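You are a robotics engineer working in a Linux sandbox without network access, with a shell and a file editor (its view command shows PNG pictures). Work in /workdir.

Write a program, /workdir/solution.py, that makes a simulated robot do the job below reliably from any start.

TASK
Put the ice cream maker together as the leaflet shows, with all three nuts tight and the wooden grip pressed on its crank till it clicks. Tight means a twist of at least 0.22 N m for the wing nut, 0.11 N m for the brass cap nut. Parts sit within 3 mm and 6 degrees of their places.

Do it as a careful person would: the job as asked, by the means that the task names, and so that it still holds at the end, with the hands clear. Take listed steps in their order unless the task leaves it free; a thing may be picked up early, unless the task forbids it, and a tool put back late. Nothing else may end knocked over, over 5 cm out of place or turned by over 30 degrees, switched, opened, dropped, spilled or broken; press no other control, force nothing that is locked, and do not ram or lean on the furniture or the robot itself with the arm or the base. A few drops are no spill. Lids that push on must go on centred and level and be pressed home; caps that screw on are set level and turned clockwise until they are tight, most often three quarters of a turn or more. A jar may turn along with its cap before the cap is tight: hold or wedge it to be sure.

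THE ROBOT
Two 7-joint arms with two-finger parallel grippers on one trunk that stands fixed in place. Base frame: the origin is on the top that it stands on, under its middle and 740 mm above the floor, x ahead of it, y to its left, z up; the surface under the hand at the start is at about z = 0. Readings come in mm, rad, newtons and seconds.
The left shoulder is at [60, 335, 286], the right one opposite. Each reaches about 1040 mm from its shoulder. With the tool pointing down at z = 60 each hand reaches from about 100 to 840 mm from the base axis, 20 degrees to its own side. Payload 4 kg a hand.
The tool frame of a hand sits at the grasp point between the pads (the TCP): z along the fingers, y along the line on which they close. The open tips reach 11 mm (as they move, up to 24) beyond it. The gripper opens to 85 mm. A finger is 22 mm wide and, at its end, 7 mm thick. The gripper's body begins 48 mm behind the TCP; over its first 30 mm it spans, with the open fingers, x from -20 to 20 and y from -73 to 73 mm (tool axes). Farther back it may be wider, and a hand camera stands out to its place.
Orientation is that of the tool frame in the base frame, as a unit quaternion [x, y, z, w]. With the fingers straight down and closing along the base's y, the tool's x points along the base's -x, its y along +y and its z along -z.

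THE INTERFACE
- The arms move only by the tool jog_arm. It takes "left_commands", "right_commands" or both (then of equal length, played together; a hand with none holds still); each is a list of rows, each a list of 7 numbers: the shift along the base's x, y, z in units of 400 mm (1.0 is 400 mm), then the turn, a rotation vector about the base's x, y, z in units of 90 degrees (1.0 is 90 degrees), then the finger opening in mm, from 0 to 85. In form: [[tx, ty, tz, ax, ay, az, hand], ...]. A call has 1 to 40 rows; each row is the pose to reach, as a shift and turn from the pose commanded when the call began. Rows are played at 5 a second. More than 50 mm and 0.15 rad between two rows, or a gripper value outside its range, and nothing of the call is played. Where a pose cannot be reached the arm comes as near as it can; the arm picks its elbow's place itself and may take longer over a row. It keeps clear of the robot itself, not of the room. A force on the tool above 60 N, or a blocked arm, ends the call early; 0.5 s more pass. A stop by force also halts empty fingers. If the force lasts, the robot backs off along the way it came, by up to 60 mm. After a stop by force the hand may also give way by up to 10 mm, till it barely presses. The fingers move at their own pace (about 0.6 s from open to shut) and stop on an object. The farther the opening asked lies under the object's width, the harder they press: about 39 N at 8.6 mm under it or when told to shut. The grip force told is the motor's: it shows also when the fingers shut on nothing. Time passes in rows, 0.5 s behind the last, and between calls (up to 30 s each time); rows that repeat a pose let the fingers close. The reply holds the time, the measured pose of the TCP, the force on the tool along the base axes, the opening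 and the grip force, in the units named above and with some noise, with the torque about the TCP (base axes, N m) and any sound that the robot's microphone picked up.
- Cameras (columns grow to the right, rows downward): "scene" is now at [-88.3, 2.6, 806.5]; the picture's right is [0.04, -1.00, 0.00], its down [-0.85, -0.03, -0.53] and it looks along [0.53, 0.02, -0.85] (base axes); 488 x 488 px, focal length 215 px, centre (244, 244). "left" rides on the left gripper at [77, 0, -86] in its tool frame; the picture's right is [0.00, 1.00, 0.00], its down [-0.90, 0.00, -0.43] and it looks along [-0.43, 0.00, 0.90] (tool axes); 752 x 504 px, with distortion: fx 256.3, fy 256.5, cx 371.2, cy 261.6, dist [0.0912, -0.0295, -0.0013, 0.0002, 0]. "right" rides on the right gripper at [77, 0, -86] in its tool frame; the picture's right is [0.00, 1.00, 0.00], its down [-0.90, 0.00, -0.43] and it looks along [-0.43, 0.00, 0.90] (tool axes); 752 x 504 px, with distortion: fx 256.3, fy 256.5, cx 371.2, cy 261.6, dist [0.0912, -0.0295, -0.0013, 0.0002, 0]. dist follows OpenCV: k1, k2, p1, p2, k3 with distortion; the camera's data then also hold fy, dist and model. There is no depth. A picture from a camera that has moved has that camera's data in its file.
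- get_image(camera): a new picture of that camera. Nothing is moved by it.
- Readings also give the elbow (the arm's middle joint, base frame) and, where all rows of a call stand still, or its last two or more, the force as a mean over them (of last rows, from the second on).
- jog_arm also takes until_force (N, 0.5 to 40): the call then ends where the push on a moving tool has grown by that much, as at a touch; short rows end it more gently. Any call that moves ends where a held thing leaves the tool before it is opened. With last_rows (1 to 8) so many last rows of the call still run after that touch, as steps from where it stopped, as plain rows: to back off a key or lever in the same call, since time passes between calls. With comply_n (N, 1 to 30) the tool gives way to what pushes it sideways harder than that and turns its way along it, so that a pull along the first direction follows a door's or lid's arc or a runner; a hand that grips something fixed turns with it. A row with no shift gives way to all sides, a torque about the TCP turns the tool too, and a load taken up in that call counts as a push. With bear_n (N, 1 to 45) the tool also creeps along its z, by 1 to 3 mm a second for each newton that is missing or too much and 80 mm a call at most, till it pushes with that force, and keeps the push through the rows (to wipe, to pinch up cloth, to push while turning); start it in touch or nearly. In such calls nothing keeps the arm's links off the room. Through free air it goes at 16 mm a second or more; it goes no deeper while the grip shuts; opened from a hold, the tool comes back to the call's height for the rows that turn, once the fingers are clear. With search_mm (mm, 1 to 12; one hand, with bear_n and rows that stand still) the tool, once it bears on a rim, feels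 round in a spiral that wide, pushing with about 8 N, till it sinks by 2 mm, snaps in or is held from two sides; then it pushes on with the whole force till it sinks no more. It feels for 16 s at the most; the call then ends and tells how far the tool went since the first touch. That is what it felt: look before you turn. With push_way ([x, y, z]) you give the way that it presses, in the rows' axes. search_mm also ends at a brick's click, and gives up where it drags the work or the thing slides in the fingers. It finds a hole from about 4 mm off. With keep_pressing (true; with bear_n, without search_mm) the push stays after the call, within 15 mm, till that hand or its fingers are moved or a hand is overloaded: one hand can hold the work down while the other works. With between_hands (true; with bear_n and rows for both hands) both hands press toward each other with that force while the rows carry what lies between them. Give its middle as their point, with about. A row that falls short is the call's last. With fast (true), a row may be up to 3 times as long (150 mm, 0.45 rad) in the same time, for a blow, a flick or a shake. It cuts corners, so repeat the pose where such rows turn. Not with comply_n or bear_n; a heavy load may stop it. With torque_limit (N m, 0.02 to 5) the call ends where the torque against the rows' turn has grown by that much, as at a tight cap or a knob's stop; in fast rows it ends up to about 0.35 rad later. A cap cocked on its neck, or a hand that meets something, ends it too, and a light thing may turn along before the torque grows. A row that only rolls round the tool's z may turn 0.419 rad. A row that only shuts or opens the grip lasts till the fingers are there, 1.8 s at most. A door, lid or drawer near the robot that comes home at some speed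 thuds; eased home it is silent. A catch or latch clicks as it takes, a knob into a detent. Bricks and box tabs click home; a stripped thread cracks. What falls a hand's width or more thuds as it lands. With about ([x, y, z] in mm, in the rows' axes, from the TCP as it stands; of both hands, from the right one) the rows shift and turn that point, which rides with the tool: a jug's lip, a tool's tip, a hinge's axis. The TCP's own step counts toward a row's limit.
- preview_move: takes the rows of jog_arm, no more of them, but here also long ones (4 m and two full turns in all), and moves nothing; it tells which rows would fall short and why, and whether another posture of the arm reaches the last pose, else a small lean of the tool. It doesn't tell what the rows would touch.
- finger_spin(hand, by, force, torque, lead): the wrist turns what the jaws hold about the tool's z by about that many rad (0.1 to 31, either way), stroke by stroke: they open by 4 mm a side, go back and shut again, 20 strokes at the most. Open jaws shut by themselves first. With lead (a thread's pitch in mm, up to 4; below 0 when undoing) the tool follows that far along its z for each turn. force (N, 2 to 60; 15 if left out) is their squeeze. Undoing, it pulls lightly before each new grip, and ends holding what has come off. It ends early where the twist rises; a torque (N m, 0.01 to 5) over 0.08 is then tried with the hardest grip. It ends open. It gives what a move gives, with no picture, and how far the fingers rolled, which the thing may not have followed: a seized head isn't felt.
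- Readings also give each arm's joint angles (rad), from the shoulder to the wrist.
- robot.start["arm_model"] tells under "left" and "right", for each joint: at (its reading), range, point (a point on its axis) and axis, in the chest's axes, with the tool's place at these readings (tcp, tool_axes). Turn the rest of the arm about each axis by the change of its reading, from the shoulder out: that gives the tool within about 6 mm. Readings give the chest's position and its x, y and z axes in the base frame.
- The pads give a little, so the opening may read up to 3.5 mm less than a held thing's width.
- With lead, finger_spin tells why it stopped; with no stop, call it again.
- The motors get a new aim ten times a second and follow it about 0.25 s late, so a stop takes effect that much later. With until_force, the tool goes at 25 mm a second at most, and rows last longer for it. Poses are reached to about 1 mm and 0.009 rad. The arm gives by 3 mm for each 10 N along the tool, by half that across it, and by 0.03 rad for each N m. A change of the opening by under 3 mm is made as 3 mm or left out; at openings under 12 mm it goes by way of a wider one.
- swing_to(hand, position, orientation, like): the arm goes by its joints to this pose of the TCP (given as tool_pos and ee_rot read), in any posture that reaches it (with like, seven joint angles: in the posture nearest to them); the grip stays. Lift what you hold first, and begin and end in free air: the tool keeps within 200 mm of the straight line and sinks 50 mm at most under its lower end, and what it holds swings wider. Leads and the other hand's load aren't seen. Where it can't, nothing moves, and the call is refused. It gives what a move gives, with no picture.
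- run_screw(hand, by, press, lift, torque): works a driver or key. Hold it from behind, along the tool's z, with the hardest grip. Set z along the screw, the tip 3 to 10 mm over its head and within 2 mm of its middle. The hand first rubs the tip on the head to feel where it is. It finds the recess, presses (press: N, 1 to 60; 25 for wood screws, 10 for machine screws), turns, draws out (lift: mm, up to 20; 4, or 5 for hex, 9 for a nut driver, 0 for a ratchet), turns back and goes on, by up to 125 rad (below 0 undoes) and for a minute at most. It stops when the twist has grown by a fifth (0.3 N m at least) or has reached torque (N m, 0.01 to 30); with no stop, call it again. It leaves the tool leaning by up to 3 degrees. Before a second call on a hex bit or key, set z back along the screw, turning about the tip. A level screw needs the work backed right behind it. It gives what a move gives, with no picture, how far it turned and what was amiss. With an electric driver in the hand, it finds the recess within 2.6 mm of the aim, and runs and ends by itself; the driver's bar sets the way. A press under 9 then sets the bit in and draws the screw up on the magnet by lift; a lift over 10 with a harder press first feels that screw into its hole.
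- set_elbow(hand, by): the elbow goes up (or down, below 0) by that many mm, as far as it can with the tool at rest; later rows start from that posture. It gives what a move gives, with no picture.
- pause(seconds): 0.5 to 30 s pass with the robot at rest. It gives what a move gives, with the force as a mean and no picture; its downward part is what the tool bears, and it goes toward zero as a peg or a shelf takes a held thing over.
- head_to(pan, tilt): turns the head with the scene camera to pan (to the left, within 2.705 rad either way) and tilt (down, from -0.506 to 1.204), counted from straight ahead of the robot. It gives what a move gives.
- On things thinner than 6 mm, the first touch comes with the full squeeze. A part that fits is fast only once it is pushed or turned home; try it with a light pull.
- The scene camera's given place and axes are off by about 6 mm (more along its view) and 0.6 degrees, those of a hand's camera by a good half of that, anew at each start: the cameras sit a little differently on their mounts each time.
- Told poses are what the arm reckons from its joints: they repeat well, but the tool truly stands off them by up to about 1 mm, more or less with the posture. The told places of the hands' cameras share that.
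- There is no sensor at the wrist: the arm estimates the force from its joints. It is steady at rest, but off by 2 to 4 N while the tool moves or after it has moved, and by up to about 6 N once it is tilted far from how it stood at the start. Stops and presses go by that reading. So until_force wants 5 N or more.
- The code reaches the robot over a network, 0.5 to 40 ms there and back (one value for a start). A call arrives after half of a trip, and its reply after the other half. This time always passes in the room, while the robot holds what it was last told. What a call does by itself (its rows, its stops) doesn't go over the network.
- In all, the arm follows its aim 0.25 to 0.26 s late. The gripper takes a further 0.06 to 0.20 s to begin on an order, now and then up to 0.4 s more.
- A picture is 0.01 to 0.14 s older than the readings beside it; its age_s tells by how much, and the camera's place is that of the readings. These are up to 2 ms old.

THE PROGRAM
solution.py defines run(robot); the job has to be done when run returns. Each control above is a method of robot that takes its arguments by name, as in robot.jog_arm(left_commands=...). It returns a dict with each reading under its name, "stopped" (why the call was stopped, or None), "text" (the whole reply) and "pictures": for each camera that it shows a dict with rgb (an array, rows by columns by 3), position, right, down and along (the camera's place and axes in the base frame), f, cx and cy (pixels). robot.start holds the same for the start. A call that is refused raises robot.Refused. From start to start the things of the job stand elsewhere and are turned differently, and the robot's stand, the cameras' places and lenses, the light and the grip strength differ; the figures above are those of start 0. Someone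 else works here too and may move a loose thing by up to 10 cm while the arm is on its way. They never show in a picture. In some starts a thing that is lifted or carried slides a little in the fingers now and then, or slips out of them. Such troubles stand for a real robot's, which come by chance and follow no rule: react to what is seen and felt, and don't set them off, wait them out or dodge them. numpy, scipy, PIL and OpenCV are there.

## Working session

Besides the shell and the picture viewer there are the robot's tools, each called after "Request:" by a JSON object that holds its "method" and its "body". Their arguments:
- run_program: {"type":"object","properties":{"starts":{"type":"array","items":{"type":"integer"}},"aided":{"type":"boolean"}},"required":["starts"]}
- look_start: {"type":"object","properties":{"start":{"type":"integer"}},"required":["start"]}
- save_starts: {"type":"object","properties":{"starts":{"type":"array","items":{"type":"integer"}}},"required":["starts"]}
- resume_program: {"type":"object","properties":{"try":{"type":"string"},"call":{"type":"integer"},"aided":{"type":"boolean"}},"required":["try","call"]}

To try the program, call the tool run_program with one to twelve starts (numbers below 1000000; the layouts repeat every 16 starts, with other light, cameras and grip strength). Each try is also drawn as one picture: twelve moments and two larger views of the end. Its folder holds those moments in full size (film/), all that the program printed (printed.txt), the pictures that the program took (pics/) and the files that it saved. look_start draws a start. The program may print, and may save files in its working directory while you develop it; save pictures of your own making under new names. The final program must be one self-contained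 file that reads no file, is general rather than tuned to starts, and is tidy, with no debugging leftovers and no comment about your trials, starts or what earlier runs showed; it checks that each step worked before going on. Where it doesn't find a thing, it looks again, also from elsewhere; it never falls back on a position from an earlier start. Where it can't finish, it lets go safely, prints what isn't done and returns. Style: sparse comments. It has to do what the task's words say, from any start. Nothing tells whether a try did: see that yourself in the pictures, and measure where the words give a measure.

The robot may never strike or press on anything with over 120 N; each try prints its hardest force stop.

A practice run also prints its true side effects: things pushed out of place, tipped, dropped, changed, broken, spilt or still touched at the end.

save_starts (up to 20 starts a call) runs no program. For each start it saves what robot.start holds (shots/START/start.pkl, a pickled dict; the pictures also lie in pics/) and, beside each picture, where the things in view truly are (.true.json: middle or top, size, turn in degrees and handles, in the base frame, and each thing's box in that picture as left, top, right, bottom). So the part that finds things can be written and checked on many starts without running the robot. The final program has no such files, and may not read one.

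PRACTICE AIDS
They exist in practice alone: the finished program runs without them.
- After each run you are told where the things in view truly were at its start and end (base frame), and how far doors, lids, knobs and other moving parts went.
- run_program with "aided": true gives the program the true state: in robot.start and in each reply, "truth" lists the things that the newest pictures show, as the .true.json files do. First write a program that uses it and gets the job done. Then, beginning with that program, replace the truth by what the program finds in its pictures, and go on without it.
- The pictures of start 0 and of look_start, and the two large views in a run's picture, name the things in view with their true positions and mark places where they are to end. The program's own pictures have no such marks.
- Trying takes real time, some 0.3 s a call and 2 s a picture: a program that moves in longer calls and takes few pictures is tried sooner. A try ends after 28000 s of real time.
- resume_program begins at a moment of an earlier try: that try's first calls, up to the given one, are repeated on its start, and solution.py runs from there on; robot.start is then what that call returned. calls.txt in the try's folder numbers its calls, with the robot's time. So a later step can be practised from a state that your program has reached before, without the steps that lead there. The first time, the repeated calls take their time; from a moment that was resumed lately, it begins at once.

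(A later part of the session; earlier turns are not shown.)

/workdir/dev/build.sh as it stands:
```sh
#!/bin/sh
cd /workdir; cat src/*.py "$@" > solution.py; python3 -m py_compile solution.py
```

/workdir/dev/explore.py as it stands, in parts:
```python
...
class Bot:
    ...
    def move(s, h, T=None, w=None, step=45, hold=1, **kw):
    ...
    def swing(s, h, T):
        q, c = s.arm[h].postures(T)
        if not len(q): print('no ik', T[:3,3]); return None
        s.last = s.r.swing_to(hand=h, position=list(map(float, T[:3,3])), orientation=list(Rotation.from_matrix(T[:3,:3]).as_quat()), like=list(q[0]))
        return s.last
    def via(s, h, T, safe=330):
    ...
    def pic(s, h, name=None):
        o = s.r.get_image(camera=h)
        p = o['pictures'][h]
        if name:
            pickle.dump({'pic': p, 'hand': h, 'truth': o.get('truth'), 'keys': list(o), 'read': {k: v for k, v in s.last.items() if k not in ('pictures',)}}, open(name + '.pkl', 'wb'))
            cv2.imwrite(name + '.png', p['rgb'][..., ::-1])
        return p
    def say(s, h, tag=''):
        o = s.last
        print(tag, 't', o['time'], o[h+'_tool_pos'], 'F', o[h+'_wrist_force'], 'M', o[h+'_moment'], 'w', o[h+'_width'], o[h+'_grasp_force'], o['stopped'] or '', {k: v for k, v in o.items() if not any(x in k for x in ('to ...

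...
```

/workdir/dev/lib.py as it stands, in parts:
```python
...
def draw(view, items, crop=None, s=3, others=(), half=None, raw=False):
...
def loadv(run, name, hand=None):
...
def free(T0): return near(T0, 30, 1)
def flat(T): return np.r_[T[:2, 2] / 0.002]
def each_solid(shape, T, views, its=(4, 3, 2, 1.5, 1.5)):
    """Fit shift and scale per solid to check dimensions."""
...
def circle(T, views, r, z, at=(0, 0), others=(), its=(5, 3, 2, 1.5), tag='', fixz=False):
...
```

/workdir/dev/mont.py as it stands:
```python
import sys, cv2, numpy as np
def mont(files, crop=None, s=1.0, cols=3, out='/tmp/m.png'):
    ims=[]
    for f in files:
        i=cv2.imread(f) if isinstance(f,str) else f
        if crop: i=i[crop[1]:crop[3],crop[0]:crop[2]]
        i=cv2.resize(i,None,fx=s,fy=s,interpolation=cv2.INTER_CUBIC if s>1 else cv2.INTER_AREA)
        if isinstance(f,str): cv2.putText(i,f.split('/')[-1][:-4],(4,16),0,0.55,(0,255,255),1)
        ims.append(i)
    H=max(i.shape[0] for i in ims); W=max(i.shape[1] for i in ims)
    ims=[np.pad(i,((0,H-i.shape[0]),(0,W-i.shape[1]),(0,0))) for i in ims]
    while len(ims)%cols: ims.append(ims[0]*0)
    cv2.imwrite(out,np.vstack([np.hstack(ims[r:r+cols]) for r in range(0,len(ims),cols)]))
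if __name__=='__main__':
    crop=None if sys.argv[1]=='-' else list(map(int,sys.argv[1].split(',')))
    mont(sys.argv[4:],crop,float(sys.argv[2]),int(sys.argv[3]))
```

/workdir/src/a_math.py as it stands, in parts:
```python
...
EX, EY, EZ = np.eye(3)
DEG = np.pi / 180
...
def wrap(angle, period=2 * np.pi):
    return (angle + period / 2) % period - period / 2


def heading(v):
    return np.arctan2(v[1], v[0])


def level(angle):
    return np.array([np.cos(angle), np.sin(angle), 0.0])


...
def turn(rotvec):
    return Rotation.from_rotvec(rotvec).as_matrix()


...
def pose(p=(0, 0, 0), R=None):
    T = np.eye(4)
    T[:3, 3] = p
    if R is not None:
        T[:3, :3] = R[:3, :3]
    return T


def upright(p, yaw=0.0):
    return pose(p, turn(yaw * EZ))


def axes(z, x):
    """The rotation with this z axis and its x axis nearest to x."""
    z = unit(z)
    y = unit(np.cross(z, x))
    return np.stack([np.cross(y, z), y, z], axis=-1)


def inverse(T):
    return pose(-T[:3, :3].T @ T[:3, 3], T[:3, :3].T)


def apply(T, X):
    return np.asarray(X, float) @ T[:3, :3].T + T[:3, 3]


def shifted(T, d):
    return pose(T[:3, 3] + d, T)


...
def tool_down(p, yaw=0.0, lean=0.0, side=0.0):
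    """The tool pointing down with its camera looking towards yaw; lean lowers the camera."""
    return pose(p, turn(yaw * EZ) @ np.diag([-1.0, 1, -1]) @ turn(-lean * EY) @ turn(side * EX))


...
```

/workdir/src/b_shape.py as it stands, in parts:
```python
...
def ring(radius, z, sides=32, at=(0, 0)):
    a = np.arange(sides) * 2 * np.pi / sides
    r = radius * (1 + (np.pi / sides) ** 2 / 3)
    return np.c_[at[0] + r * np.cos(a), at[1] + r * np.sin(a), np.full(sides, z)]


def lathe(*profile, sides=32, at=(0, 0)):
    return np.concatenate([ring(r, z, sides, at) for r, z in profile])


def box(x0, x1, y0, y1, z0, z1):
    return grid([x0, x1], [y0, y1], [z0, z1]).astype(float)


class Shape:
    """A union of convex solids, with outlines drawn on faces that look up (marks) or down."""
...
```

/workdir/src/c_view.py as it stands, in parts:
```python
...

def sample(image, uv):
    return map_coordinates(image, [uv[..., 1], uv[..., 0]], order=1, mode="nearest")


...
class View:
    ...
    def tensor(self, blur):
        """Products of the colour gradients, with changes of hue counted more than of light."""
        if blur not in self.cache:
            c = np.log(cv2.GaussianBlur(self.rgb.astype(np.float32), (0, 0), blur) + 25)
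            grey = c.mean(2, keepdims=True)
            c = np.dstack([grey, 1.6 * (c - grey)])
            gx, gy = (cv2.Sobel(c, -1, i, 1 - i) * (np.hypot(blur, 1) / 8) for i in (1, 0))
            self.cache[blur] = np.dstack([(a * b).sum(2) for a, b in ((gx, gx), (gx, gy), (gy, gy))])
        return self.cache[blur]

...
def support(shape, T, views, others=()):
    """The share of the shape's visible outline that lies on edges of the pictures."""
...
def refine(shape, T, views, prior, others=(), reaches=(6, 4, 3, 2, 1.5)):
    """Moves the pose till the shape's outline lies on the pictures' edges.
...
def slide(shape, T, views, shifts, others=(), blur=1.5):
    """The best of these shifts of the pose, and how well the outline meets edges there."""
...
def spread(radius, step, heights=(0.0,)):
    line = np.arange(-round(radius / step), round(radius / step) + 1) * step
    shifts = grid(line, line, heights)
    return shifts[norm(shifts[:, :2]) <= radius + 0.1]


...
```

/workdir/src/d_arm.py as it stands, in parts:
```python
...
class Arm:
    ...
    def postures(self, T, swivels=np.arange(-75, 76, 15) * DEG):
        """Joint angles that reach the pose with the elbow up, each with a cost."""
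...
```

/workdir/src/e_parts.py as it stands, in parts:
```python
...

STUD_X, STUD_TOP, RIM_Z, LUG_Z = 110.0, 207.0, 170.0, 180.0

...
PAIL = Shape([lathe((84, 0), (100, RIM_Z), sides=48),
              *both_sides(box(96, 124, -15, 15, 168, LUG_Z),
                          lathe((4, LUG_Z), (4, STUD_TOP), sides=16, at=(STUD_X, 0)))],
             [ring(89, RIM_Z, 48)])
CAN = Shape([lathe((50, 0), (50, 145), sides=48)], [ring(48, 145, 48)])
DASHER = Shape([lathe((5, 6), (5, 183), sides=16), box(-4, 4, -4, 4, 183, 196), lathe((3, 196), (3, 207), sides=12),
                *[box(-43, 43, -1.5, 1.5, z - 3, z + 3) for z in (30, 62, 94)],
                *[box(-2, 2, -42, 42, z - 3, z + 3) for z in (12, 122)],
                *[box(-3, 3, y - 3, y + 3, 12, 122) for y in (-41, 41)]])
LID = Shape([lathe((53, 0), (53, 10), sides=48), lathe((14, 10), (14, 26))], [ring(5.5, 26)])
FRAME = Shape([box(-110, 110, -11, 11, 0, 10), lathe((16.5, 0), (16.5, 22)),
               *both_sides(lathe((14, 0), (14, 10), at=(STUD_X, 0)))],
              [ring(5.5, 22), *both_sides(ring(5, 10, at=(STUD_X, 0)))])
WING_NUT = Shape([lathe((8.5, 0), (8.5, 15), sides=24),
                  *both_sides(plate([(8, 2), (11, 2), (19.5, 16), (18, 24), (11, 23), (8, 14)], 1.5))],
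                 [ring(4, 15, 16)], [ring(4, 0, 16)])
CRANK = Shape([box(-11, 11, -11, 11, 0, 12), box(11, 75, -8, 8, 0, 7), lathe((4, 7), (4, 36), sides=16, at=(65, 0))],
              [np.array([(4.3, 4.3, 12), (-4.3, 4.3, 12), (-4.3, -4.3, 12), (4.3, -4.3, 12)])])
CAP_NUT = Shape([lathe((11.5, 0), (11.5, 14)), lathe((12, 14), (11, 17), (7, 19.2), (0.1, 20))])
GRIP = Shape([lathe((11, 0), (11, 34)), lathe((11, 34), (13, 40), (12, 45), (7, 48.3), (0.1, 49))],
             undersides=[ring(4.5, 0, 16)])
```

View /tmp/m.png

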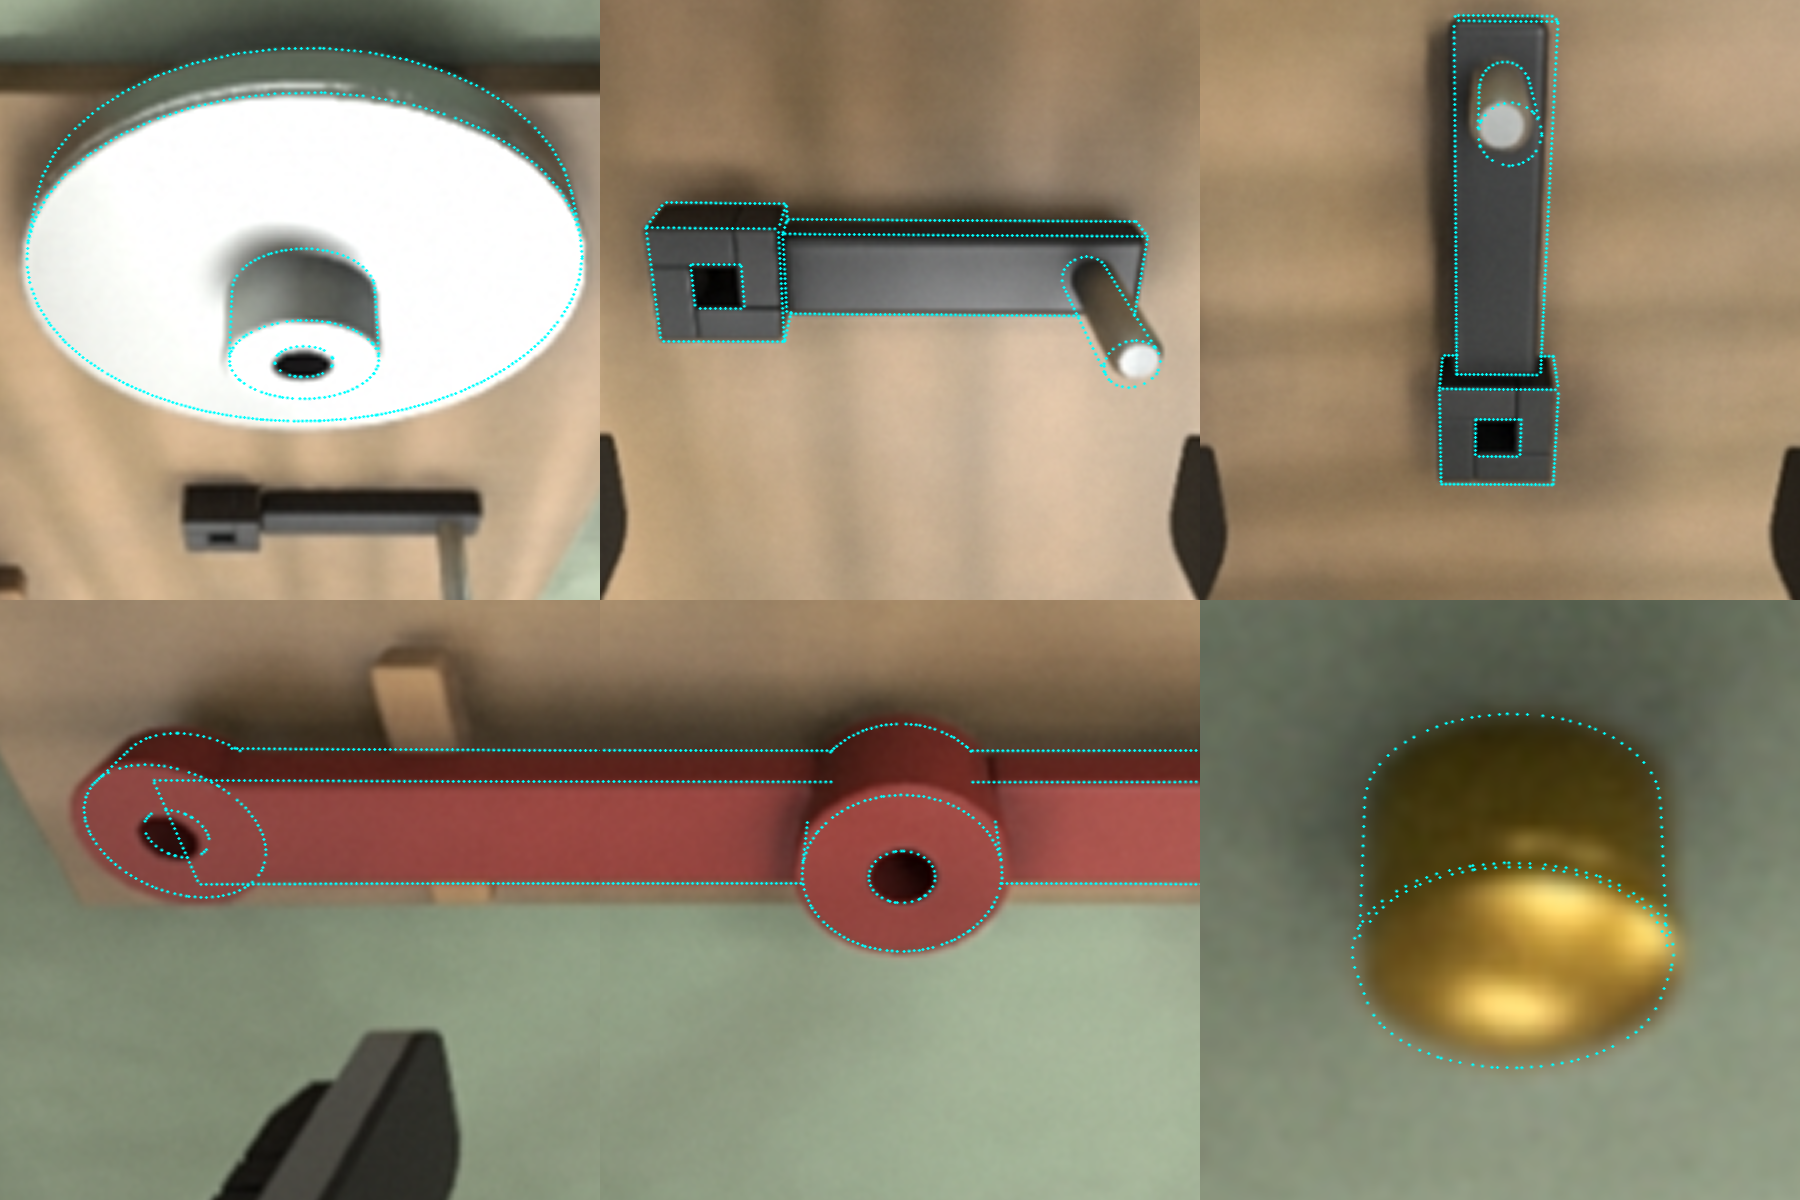

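```bash
cd /workdir; python3 - <<'EOF'
s=open('src/c_view.py').read()
old=s[s.index("            c = np.log(cv2.Gauss"):s.index("            self.cache[blur] =")]
new='''            c = cv2.GaussianBlur(self.rgb.astype(np.float32), (0, 0), blur)
            scale = np.hypot(blur, 1) / 8 / (cv2.GaussianBlur(c, (0, 0), 6) + 25)
            gx, gy = (cv2.Sobel(c, -1, i, 1 - i) * scale @ HUE_AND_LIGHT for i in (1, 0))
'''
s=s.replace(old,new).replace("def sample(image","HUE_AND_LIGHT = np.c_[1.6 * (np.eye(3) - 1 / 3), np.full(3, 1 / 3)].astype(np.float32)\n\n\ndef sample(image").replace(")\n\n\nHUE",")\nHUE")
open('src/c_view.py','w').write(s)
s=open('src/e_parts.py').read()
s=s.replace("207.0, 170.0, 180.0","207.0, 160.0, 180.0").replace("box(96, 124, -15, 15, 168, LUG_Z)","box(94, 124, -16, 16, 166, LUG_Z)").replace("ring(89, RIM_Z","ring(88, RIM_Z")
s=s.replace("lathe((53, 0), (53, 10), sides=48), lathe((14, 10), (14, 26))","lathe((53, 0), (53, 11), sides=48), lathe((14.5, 11), (14.5, 26))")
s=s.replace("box(-110, 110, -11, 11, 0, 10), lathe((16.5, 0), (16.5, 22))","box(-102, 102, -11, 11, 0, 10), lathe((17.5, 0), (17.5, 22))").replace("lathe((14, 0), (14, 10), at=","lathe((15, 0), (15, 11), at=").replace("ring(5, 10, at","ring(4.6, 11, at")
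s=s.replace("box(11, 75, -8, 8, 0, 7), lathe((4, 7), (4, 36),","box(11, 75, -8, 8, 0, 8), lathe((4, 8), (4, 33), (3, 36),")
open('src/e_parts.py','w').write(s)
EOF
cd dev; cat > t2.py <<'EOF'
from lib import *
R='006_start2'; R0='003_start0'
out=[]
def go(name,shape,vs,T0,prior,solids=True):
    T=refine(shape,T0,vs,prior,reaches=(8,8,6,4,3,2,2,1.5)); print(name,T[:3,3],T[:3,0],T[:3,2],support(shape,T,vs))
    if solids: each_solid(shape,T,vs)
    return T
vs=[loadv(R,'wingA%d'%i) for i in range(6)]
a=level(-48*DEG); T0=pose([552,216,8.5]-12*a,axes(a,level(42*DEG)))
T=go('wing',WING_NUT,vs,T0,free(T0)); out+=[draw(v,[(WING_NUT,T)],half=50,s=5) for v in vs[:4]]
v=vs[2]
vs=[loadv(R,'grip%d'%i) for i in range(2)]
best=max((slide(GRIP,pose([575,9,12]-24.5*a,axes(a,EZ)),vs,spread(4,1)) for a in [level(y*DEG)*.995+EZ*.1 for y in (87,-93)]),key=lambda x:x[0])
T=go('grip',GRIP,vs,best[1],free(best[1])); out+=[draw(v,[(GRIP,T)],half=62,s=4) for v in vs]
vs=[loadv(R0,n) for n in ('can0','can1')]
T=go('can',CAN,vs,upright([153,159,8]),lambda T:np.r_[flat(T),(T[2,3]-8)/.05]); out+=[draw(v,[(CAN,T)],half=125,s=2) for v in vs]
circle(T,vs,50,145,its=(1.5,1,1));circle(T,vs,47.5,145,its=(1.5,1,1))
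mont(out,cols=4,out='/tmp/m1.png')
vs=[loadv(R0,n) for n in ('dash0','dash1','dash2','dashtop0','dashtop1')]
a=level(5*DEG)
best=max((slide(DASHER,pose([450,117,32]-103.5*a,axes(a,level(95*DEG))@turn(r*EZ*DEG)),vs,spread(2,1)) for r in range(0,180,5)),key=lambda x:x[0])
T=go('dasher',DASHER,vs,best[1],free(best[1]))
mont([draw(vs[0],[(DASHER,T)],[170,170,560,380],2.4),draw(vs[1],[(DASHER,T)],[170,170,560,380],2.4),draw(vs[2],[(DASHER,T)],[260,120,460,360],2.4),draw(vs[3],[(DASHER,T)],[250,220,450,320],4.5)],cols=2)
EOF
python3 t2.py
```

```text
wing [543.12 224.76   8.31] [ 0.73  0.68 -0.01] [ 0.68 -0.73 -0.01] 0.8445013361558604
0 lo [-8.92 -8.32 -0.15] hi [ 8.93  8.14 15.02]  was [-8.55 -8.55  0.  ] [ 8.55  8.55 15.  ]
1 lo [7.56 1.26 2.04] hi [19.37  1.86 23.89]  was [ 8.  -1.5  2. ] [19.5  1.5 24. ]
2 lo [-19.45   1.07   2.06] hi [-7.62  1.67 23.72]  was [-19.5  -1.5   2. ] [-8.   1.5 24. ]
grip [582.55  32.39  16.26] [-0.26  0.05  0.96] [-0.05 -1.    0.04] 0.39092724716838323
0 lo [-10.32  -9.39   0.1 ] hi [15.14  8.1  32.03]  was [-11.04 -11.04   0.  ] [11.04 11.04 34.  ]
1 lo [-14.19 -12.28  23.87] hi [13.59  7.79 50.55]  was [-13.04 -13.04  34.  ] [13.04 13.04 49.  ]
can [152.62 159.66   7.97] [ 0.97 -0.23 -0.  ] [0. 0. 1.] 0.9618714764172555
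0 lo [-47.91 -48.14  -9.2 ] hi [ 47.63  47.32 144.23]  was [-50.07 -50.07   0.  ] [ 50.07  50.07 145.  ]
 circle xy [ 0.   -0.36] z 143.3 r 50.20 n 129 med 0.24
 circle xy [-0.19 -0.42] z 144.3 r 47.65 n 172 med 0.24
dasher [341.34 107.09  29.55] [ 0.05 -0.71  0.7 ] [1.   0.09 0.02] 0.6453089662648925
0 lo [-0.96 -5.32  5.71] hi [  2.86   6.01 185.59]  was [-5.06 -5.06  6.  ] [  5.06   5.06 183.  ]
1 lo [ -0.71  -3.95 185.51] hi [  4.16   3.22 189.92]  was [ -4.  -4. 183.] [  4.   4. 196.]
2 lo [ -3.39  -2.49 196.01] hi [  2.53   2.81 208.03]  was [ -3.07  -3.07 196.  ] [  3.07   3.07 207.  ]
3 lo [-40.25  -3.4   30.15] hi [43.43  3.49 31.35]  was [-43.   -1.5  27. ] [43.   1.5 33. ]
4 lo [-43.84  -2.55  57.31] hi [42.02  1.58 63.93]  was [-43.   -1.5  59. ] [43.   1.5 65. ]
5 lo [-42.74  -2.37  92.42] hi [44.9  -1.52 96.4 ]  was [-43.   -1.5  91. ] [43.   1.5 97. ]
6 lo [  1.21 -42.58  14.35] hi [ 2.01 42.06 15.56]  was [ -2. -42.   9.] [ 2. 42. 15.]
7 lo [ -1.78 -43.24 118.13] hi [  1.68  41.7  124.72]  was [ -2. -42. 119.] [  2.  42. 125.]
8 lo [ -2.22 -44.68  12.27] hi [  3.03 -37.77 124.86]  was [ -3. -44.  12.] [  3. -38. 122.]
9 lo [ 0.06 34.59 16.64] hi [  5.11  40.93 124.21]  was [-3. 38. 12.] [  3.  44. 122.]
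```

View /tmp/m1.png

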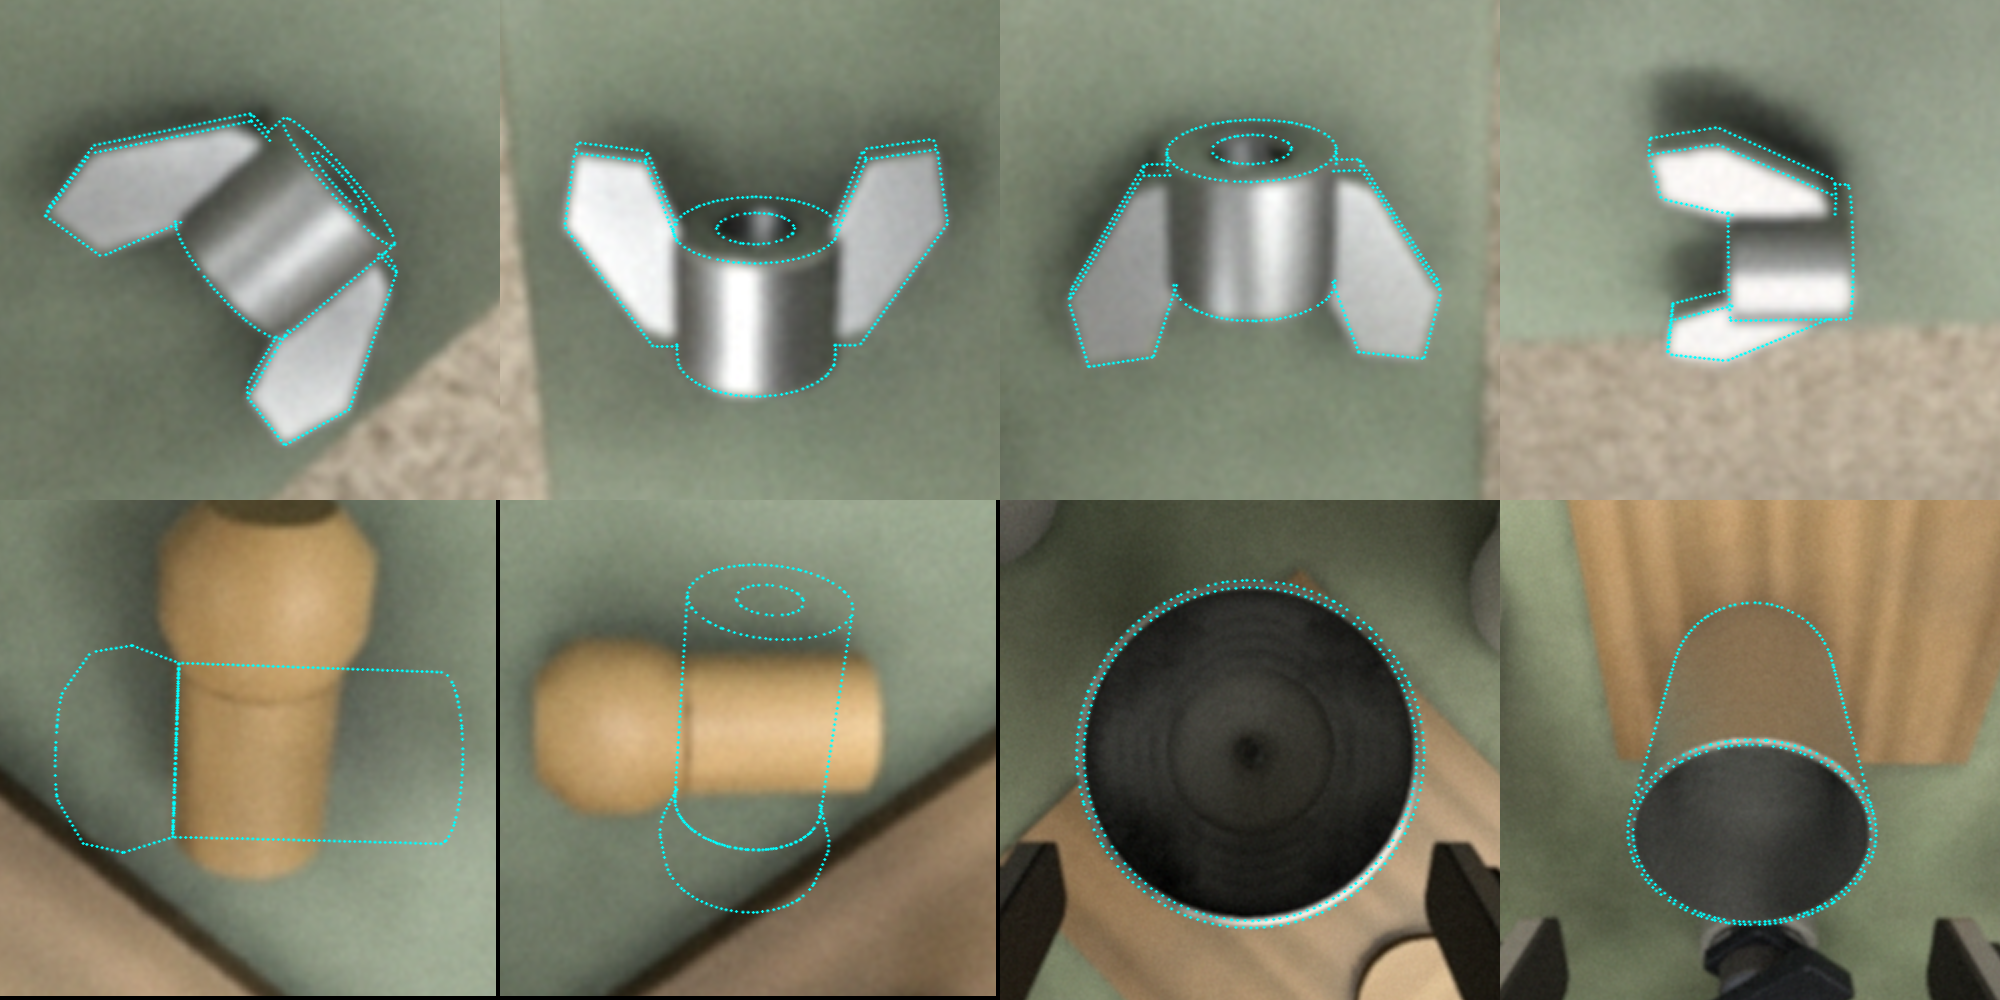

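View /tmp/m.png

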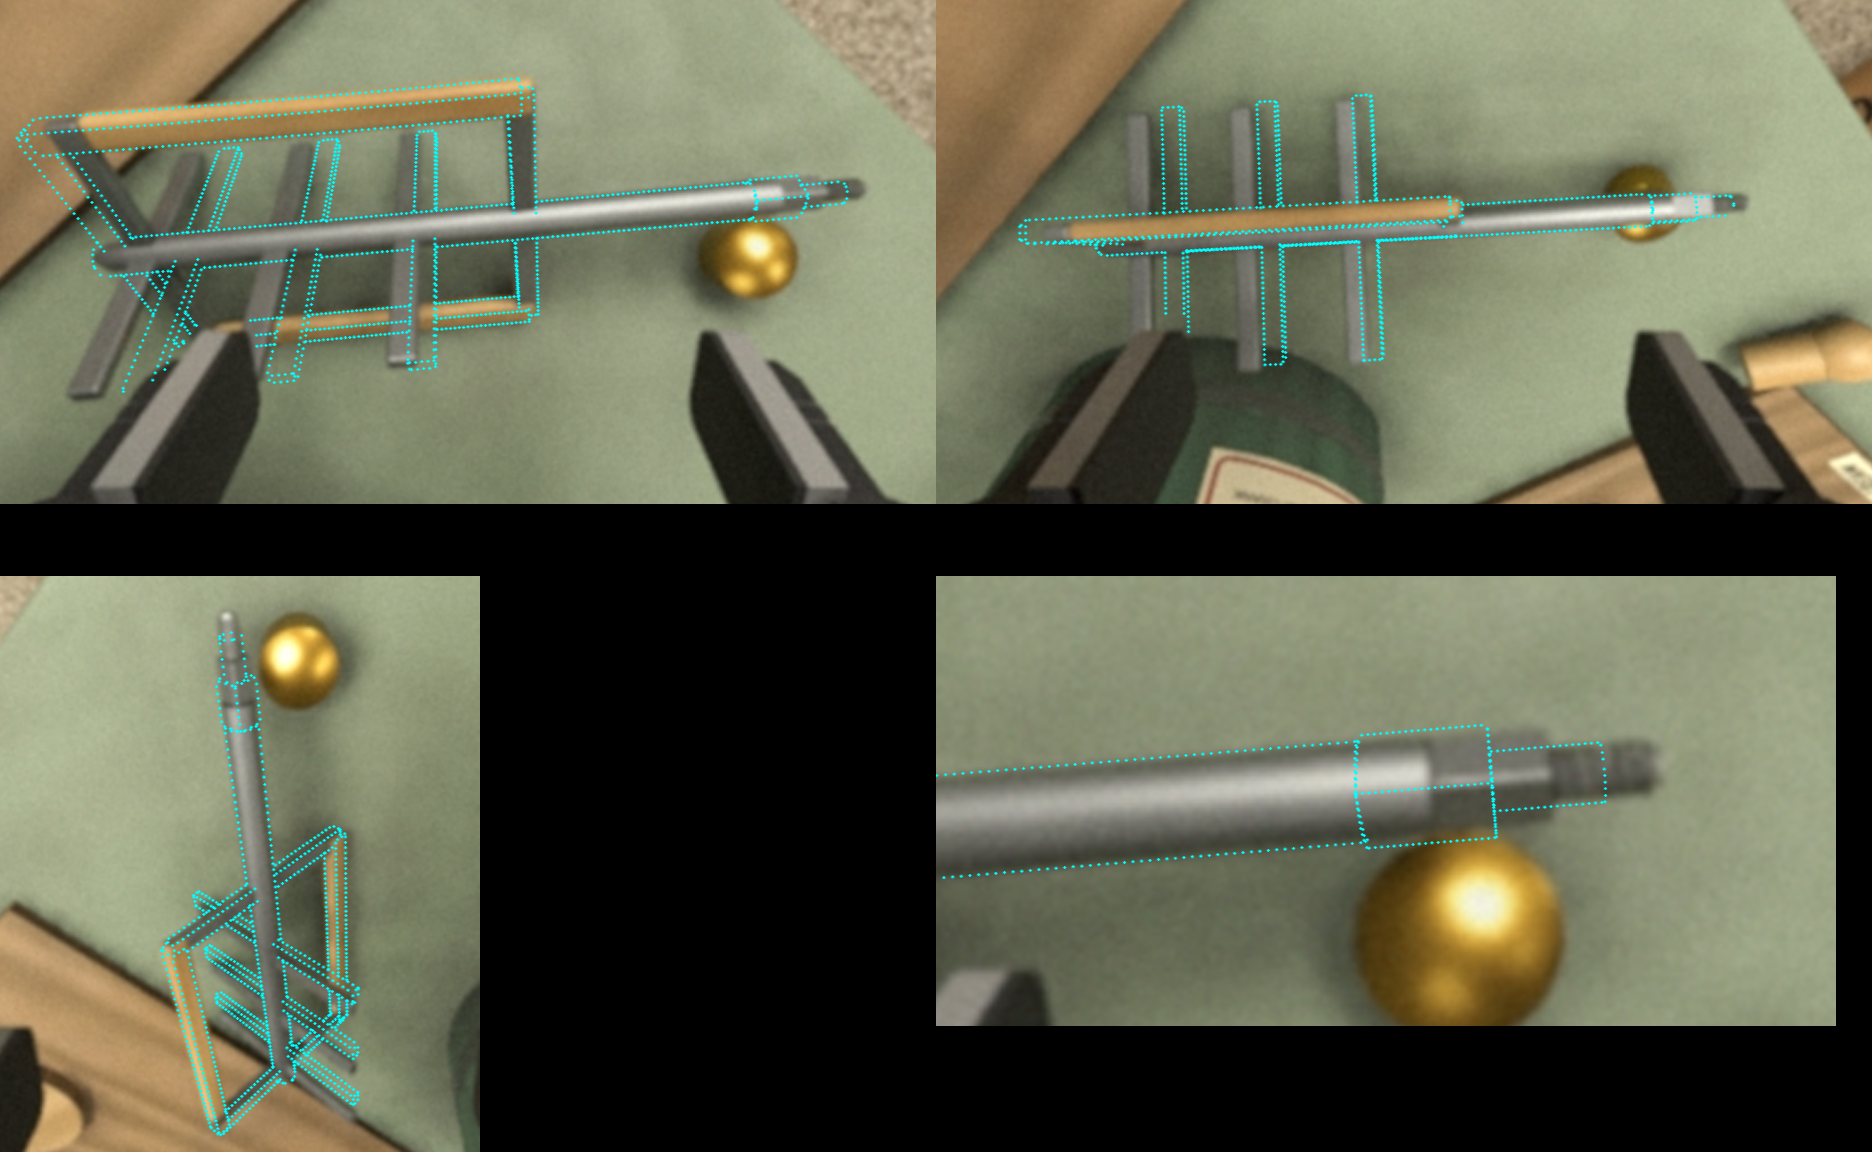

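```bash
cd /workdir; python3 - <<'EOF'
s=open('src/e_parts.py').read()
a=s.index("DASHER = ");b=s.index("LID = ")
s=s[:a]+'''DASHER = Shape([lathe((1.5, 0), (5, 6), (5, 185), sides=16), box(-4, 4, -4, 4, 185, 197),
                lathe((2.8, 197), (2.8, 207), sides=12),
                *[box(-43, 43, -1.5, 1.5, z - 3, z + 3) for z in (14, 48.5, 83)],
                *[box(-2, 2, -38, 38, z - 3, z + 3) for z in (12, 116)],
                *[box(-3, 3, y - 3.5, y + 3.5, 9, 119) for y in (-40.5, 40.5)]])
'''+s[b:]
s=s.replace("lathe((11, 0), (11, 34)), lathe((11, 34), (13, 40), (12, 45), (7, 48.3), (0.1, 49))","lathe((10, 0), (10, 28)), lathe((10, 28), (12.3, 33), (13, 38), (11.6, 44), (7, 49))")
s=s.replace("[(8, 2), (11, 2), (19.5, 16), (18, 24), (11, 23), (8, 14)], 1.5","[(8, 2.5), (10.5, 2.8), (19.4, 16.3), (18, 24), (11.2, 23), (8, 15.5)], 1.7").replace("[ring(48, 145, 48)]","[ring(47.8, 145, 48)]")
open('src/e_parts.py','w').write(s)
EOF
cd dev; cat > t2.py <<'EOF'
from lib import *
R='006_start2'; R0='003_start0'
out=[]
def go(name,shape,vs,T0,prior,solids=True):
    T=refine(shape,T0,vs,prior,reaches=(8,8,6,4,3,2,2,1.5)); print(name,T[:3,3],T[:3,0],T[:3,2],support(shape,T,vs))
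    if solids: each_solid(shape,T,vs,its=(2,2,1.5))
    return T
vs=[loadv(R,'grip%d'%i) for i in range(2)]
best=max((slide(GRIP,pose([575,9,12]-24.5*a,axes(a,EZ)),vs,spread(4,1)) for a in [level(y*DEG)*.995+EZ*.1 for y in range(0,360,10)]),key=lambda x:x[0])
T=go('grip',GRIP,vs,best[1],free(best[1])); out+=[draw(v,[(GRIP,T)],half=70,s=3.3) for v in vs]
vs=[loadv(R0,n) for n in ('dash0','dash1','dash2','dashtop0','dashtop1')]
a=level(5*DEG)
best=max((slide(DASHER,pose([450,117,31]-103.5*a,axes(a,level(95*DEG))@turn(r*EZ*DEG)),vs,spread(2,1)) for r in range(0,180,5)),key=lambda x:x[0])
T=go('dasher',DASHER,vs,best[1],free(best[1]))
mont([draw(vs[0],[(DASHER,T)],[180,190,380,330],4.5),draw(vs[3],[(DASHER,T)],[250,220,450,320],4.5),np.hstack(out),draw(vs[1],[(DASHER,T)],[200,190,400,330],4.5)],cols=2)
EOF
python3 t2.py
```

```text
grip [597.82   7.89  10.36] [0.09 0.11 0.99] [-1.    0.05  0.08] 0.9011051244015009
0 lo [-10.56 -10.49  -0.22] hi [ 9.84 10.45 26.41]  was [-10.03 -10.03   0.  ] [10.03 10.03 28.  ]
1 lo [-13.63 -13.37  27.62] hi [13.5  13.65 48.8 ]  was [-13.04 -13.04  28.  ] [13.04 13.04 49.  ]
dasher [346.89 107.43  32.06] [ 0.07 -0.7   0.71] [ 1.    0.09 -0.  ] 0.8882079490537611
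0 lo [-4.83 -5.26 -0.45] hi [  4.45   5.57 184.44]  was [-5.06 -5.06  0.  ] [  5.06   5.06 185.  ]
1 lo [ -3.15  -3.73 184.29] hi [  4.12   2.5  195.61]  was [ -4.  -4. 185.] [  4.   4. 197.]
2 lo [ -2.36  -3.69 197.  ] hi [  3.26   2.12 206.25]  was [ -2.86  -2.86 197.  ] [  2.86   2.86 207.  ]
3 lo [-42.91  -1.17   9.76] hi [42.35  1.47 16.88]  was [-43.   -1.5  11. ] [43.   1.5 17. ]
4 lo [-42.61  -1.49  44.92] hi [43.21  1.02 51.56]  was [-43.   -1.5  45.5] [43.   1.5 51.5]
5 lo [-41.89  -1.91  80.23] hi [43.23  1.02 86.75]  was [-43.   -1.5  80. ] [43.   1.5 86. ]
6 lo [ -1.41 -37.99  12.03] hi [ 3.04 37.71 17.25]  was [ -2. -38.   9.] [ 2. 38. 15.]
7 lo [ -1.23 -38.31 112.24] hi [  1.65  38.86 118.99]  was [ -2. -38. 113.] [  2.  38. 119.]
8 lo [ -2.36 -43.97   7.73] hi [  2.73 -37.03 118.97]  was [ -3. -44.   9.] [  3. -37. 119.]
9 lo [-1.62 35.8  12.84] hi [  3.49  42.01 119.79]  was [-3. 37.  9.] [  3.  44. 119.]
```

View /tmp/m.png

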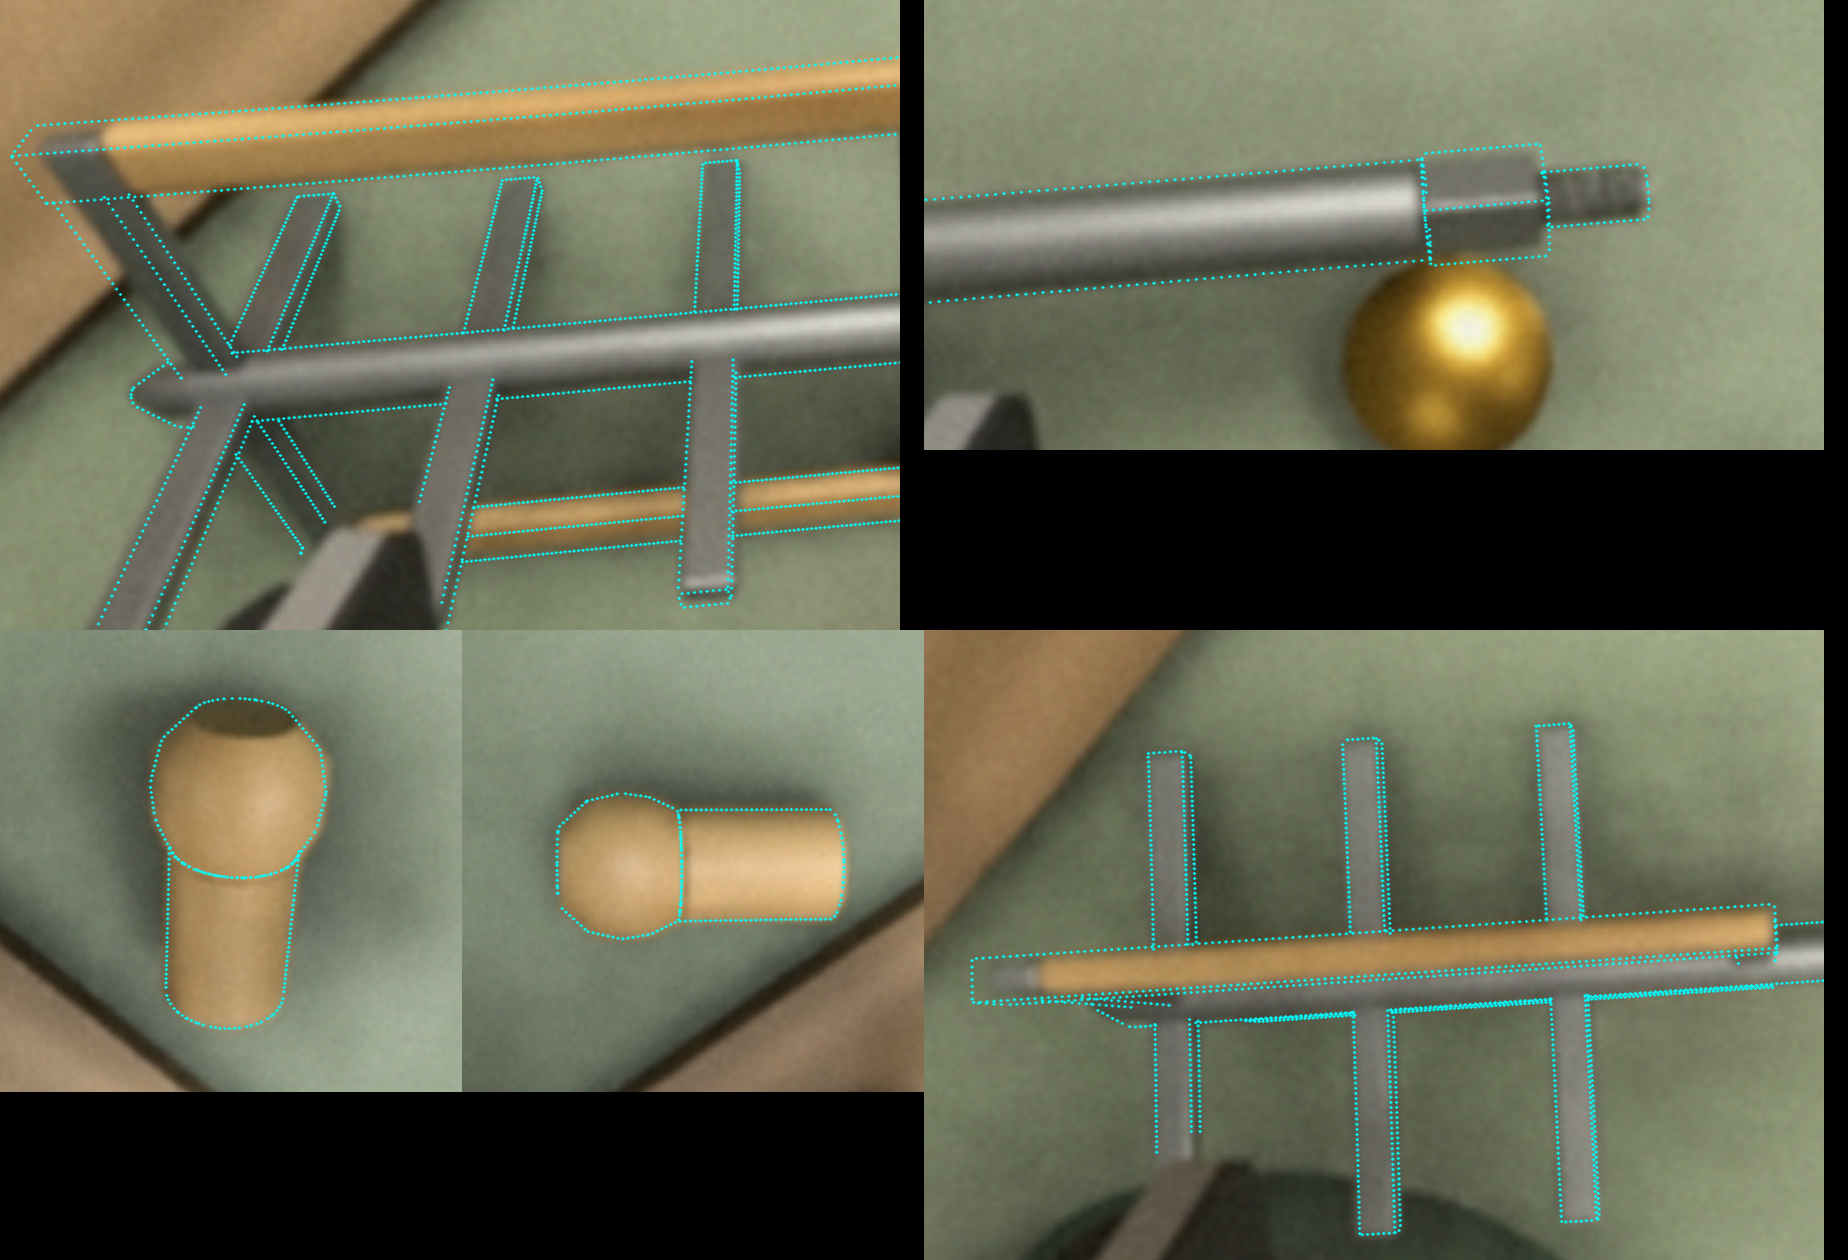

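```bash
cd /workdir; python3 - <<'EOF'
s=open('src/e_parts.py').read()
s=s.replace("lathe((1.5, 0), (5, 6), (5, 185), sides=16), box(-4, 4, -4, 4, 185, 197)","lathe((1.5, 0), (3.5, 3), (3.5, 10), sides=12), lathe((5, 10), (5, 184.5), sides=16),\n                box(-3.8, 3.8, -3.8, 3.8, 184.5, 196.5)").replace("(2.8, 197)","(2.8, 196.5)")
s=s.replace("(14, 48.5, 83)","(13.5, 48.3, 83.3)").replace("for z in (12, 116)","for z in (14, 115.7)").replace("box(-3, 3, y - 3.5, y + 3.5, 9, 119)","box(-2.7, 2.7, y - 3.5, y + 3.5, 12, 119)").replace("(10, 0), (10, 28)), lathe((10, 28), (12.3, 33), (13, 38), (11.6, 44)","(10.3, 0), (10.3, 28)), lathe((10.3, 28), (12.5, 33), (13.3, 38), (11.8, 44)")
open('src/e_parts.py','w').write(s)
EOF
cat > /tmp/x1.py <<'EOF'
def tr(b, name):
    b.last = {**b.last, **b.r.get_image(camera='scene')}
    print('   TRUTH', [(t['centre'], t['yaw'], t['tilt'], t['foot_top_z']) for t in b.last['truth'] if t['name'] == name])
P = np.array([346, -64, 0.])
def run(robot):
    b = Bot(robot)
    b.move('right', tool_down([450, -330, 400]))
    h = 'left'
    C = np.array([152.8, 159.3, 153]); az = -60 * DEG
    G = tool_down(C + 49 * level(az) + [0, 0, 2], az + np.pi / 2)
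    b.swing(h, shifted(G, [0, 0, 150])); b.move(h, w=30, hold=3); b.move(h, G); b.move(h, G); b.say(h, 'at can')
    b.move(h, w=0, hold=3); b.say(h, 'grip'); b.pic(h, 'can_a')
    b.move(h, shifted(G, [0, 0, 220]), step=25); b.say(h, 'lift'); b.pic(h, 'can_b'); tr(b, 'cream can')
    U = tool_down(P + 49 * level(az) + [0, 0, 375], az + np.pi / 2)
    b.move(h, U, step=30); b.pic(h, 'can_c')
    b.move(h, shifted(U, [0, 0, -190]), step=30); b.move(h, shifted(U, [0, 0, -190])); b.say(h, 'low'); b.pic(h, 'can_d'); tr(b, 'cream can')
    b.move(h, shifted(U, [0, 0, -230]), step=4, until_force=8); b.say(h, 'down'); tr(b, 'cream can')
    b.move(h, w=25, hold=3); b.move(h, U); tr(b, 'cream can'); b.move(h, w=85, hold=2); b.pic(h, 'can_e')
    # dasher
    a = level(5 * DEG); D = pose([346.9, 107.5, 32], axes(a, [0.07, -0.7, 0.71]))
    G = tool_down(apply(D, [0, 0, 165]), 185 * DEG, 40 * DEG); G = shifted(G, -10 * G[:3, 2])
    b.via(h, shifted(G, -60 * G[:3, 2])); b.move(h, w=35, hold=2); b.move(h, G); b.move(h, G); b.say(h, 'at dasher')
    b.move(h, w=0, hold=3); b.say(h, 'grip'); b.pic(h, 'dash_a')
    b.move(h, shifted(G, [0, 0, 300]), step=25); b.say(h, 'lift'); b.pic(h, 'dash_b'); tr(b, 'dasher')
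    H = inverse(G) @ D
    best = None
    for y in range(0, 360, 15):
        U = upright(P + [0, 0, 215], y * DEG) @ inverse(H); V = shifted(U, [0, 0, -195])
        c1, c2 = b.arm[h].postures(U)[1], b.arm[h].postures(V)[1]
        if len(c1) and len(c2) and abs(wrap(heading(U[:, 2]) - 135 * DEG, np.pi)) > 0.7 and (best is None or c1[0] + c2[0] < best[0]): best = (c1[0] + c2[0], y, U)
    U = best[2]; print(best[:2], U[:3, 2])
    b.swing(h, shifted(U, [0, 0, 30])); b.move(h, U); b.say(h, 'over'); b.pic(h, 'dash_c'); tr(b, 'dasher')
    b.move(h, shifted(U, [0, 0, -40])); b.pic(h, 'dash_d'); tr(b, 'dasher')
    b.move(h, shifted(U, [0, 0, -170]), step=8, until_force=8); b.say(h, 'down'); tr(b, 'dasher')
    b.move(h, shifted(U, [0, 0, -210]), step=4, until_force=8); b.say(h, 'down'); b.pic(h, 'dash_e'); tr(b, 'dasher')
    b.move(h, w=30, hold=3); b.pic(h, 'dash_f'); tr(b, 'dasher')
    b.move(h, shifted(b.T(h), -80 * U[:3, 2])); tr(b, 'dasher')
EOF
dev/build.sh dev/explore.py /tmp/x1.py
```

```text
(no output)
```

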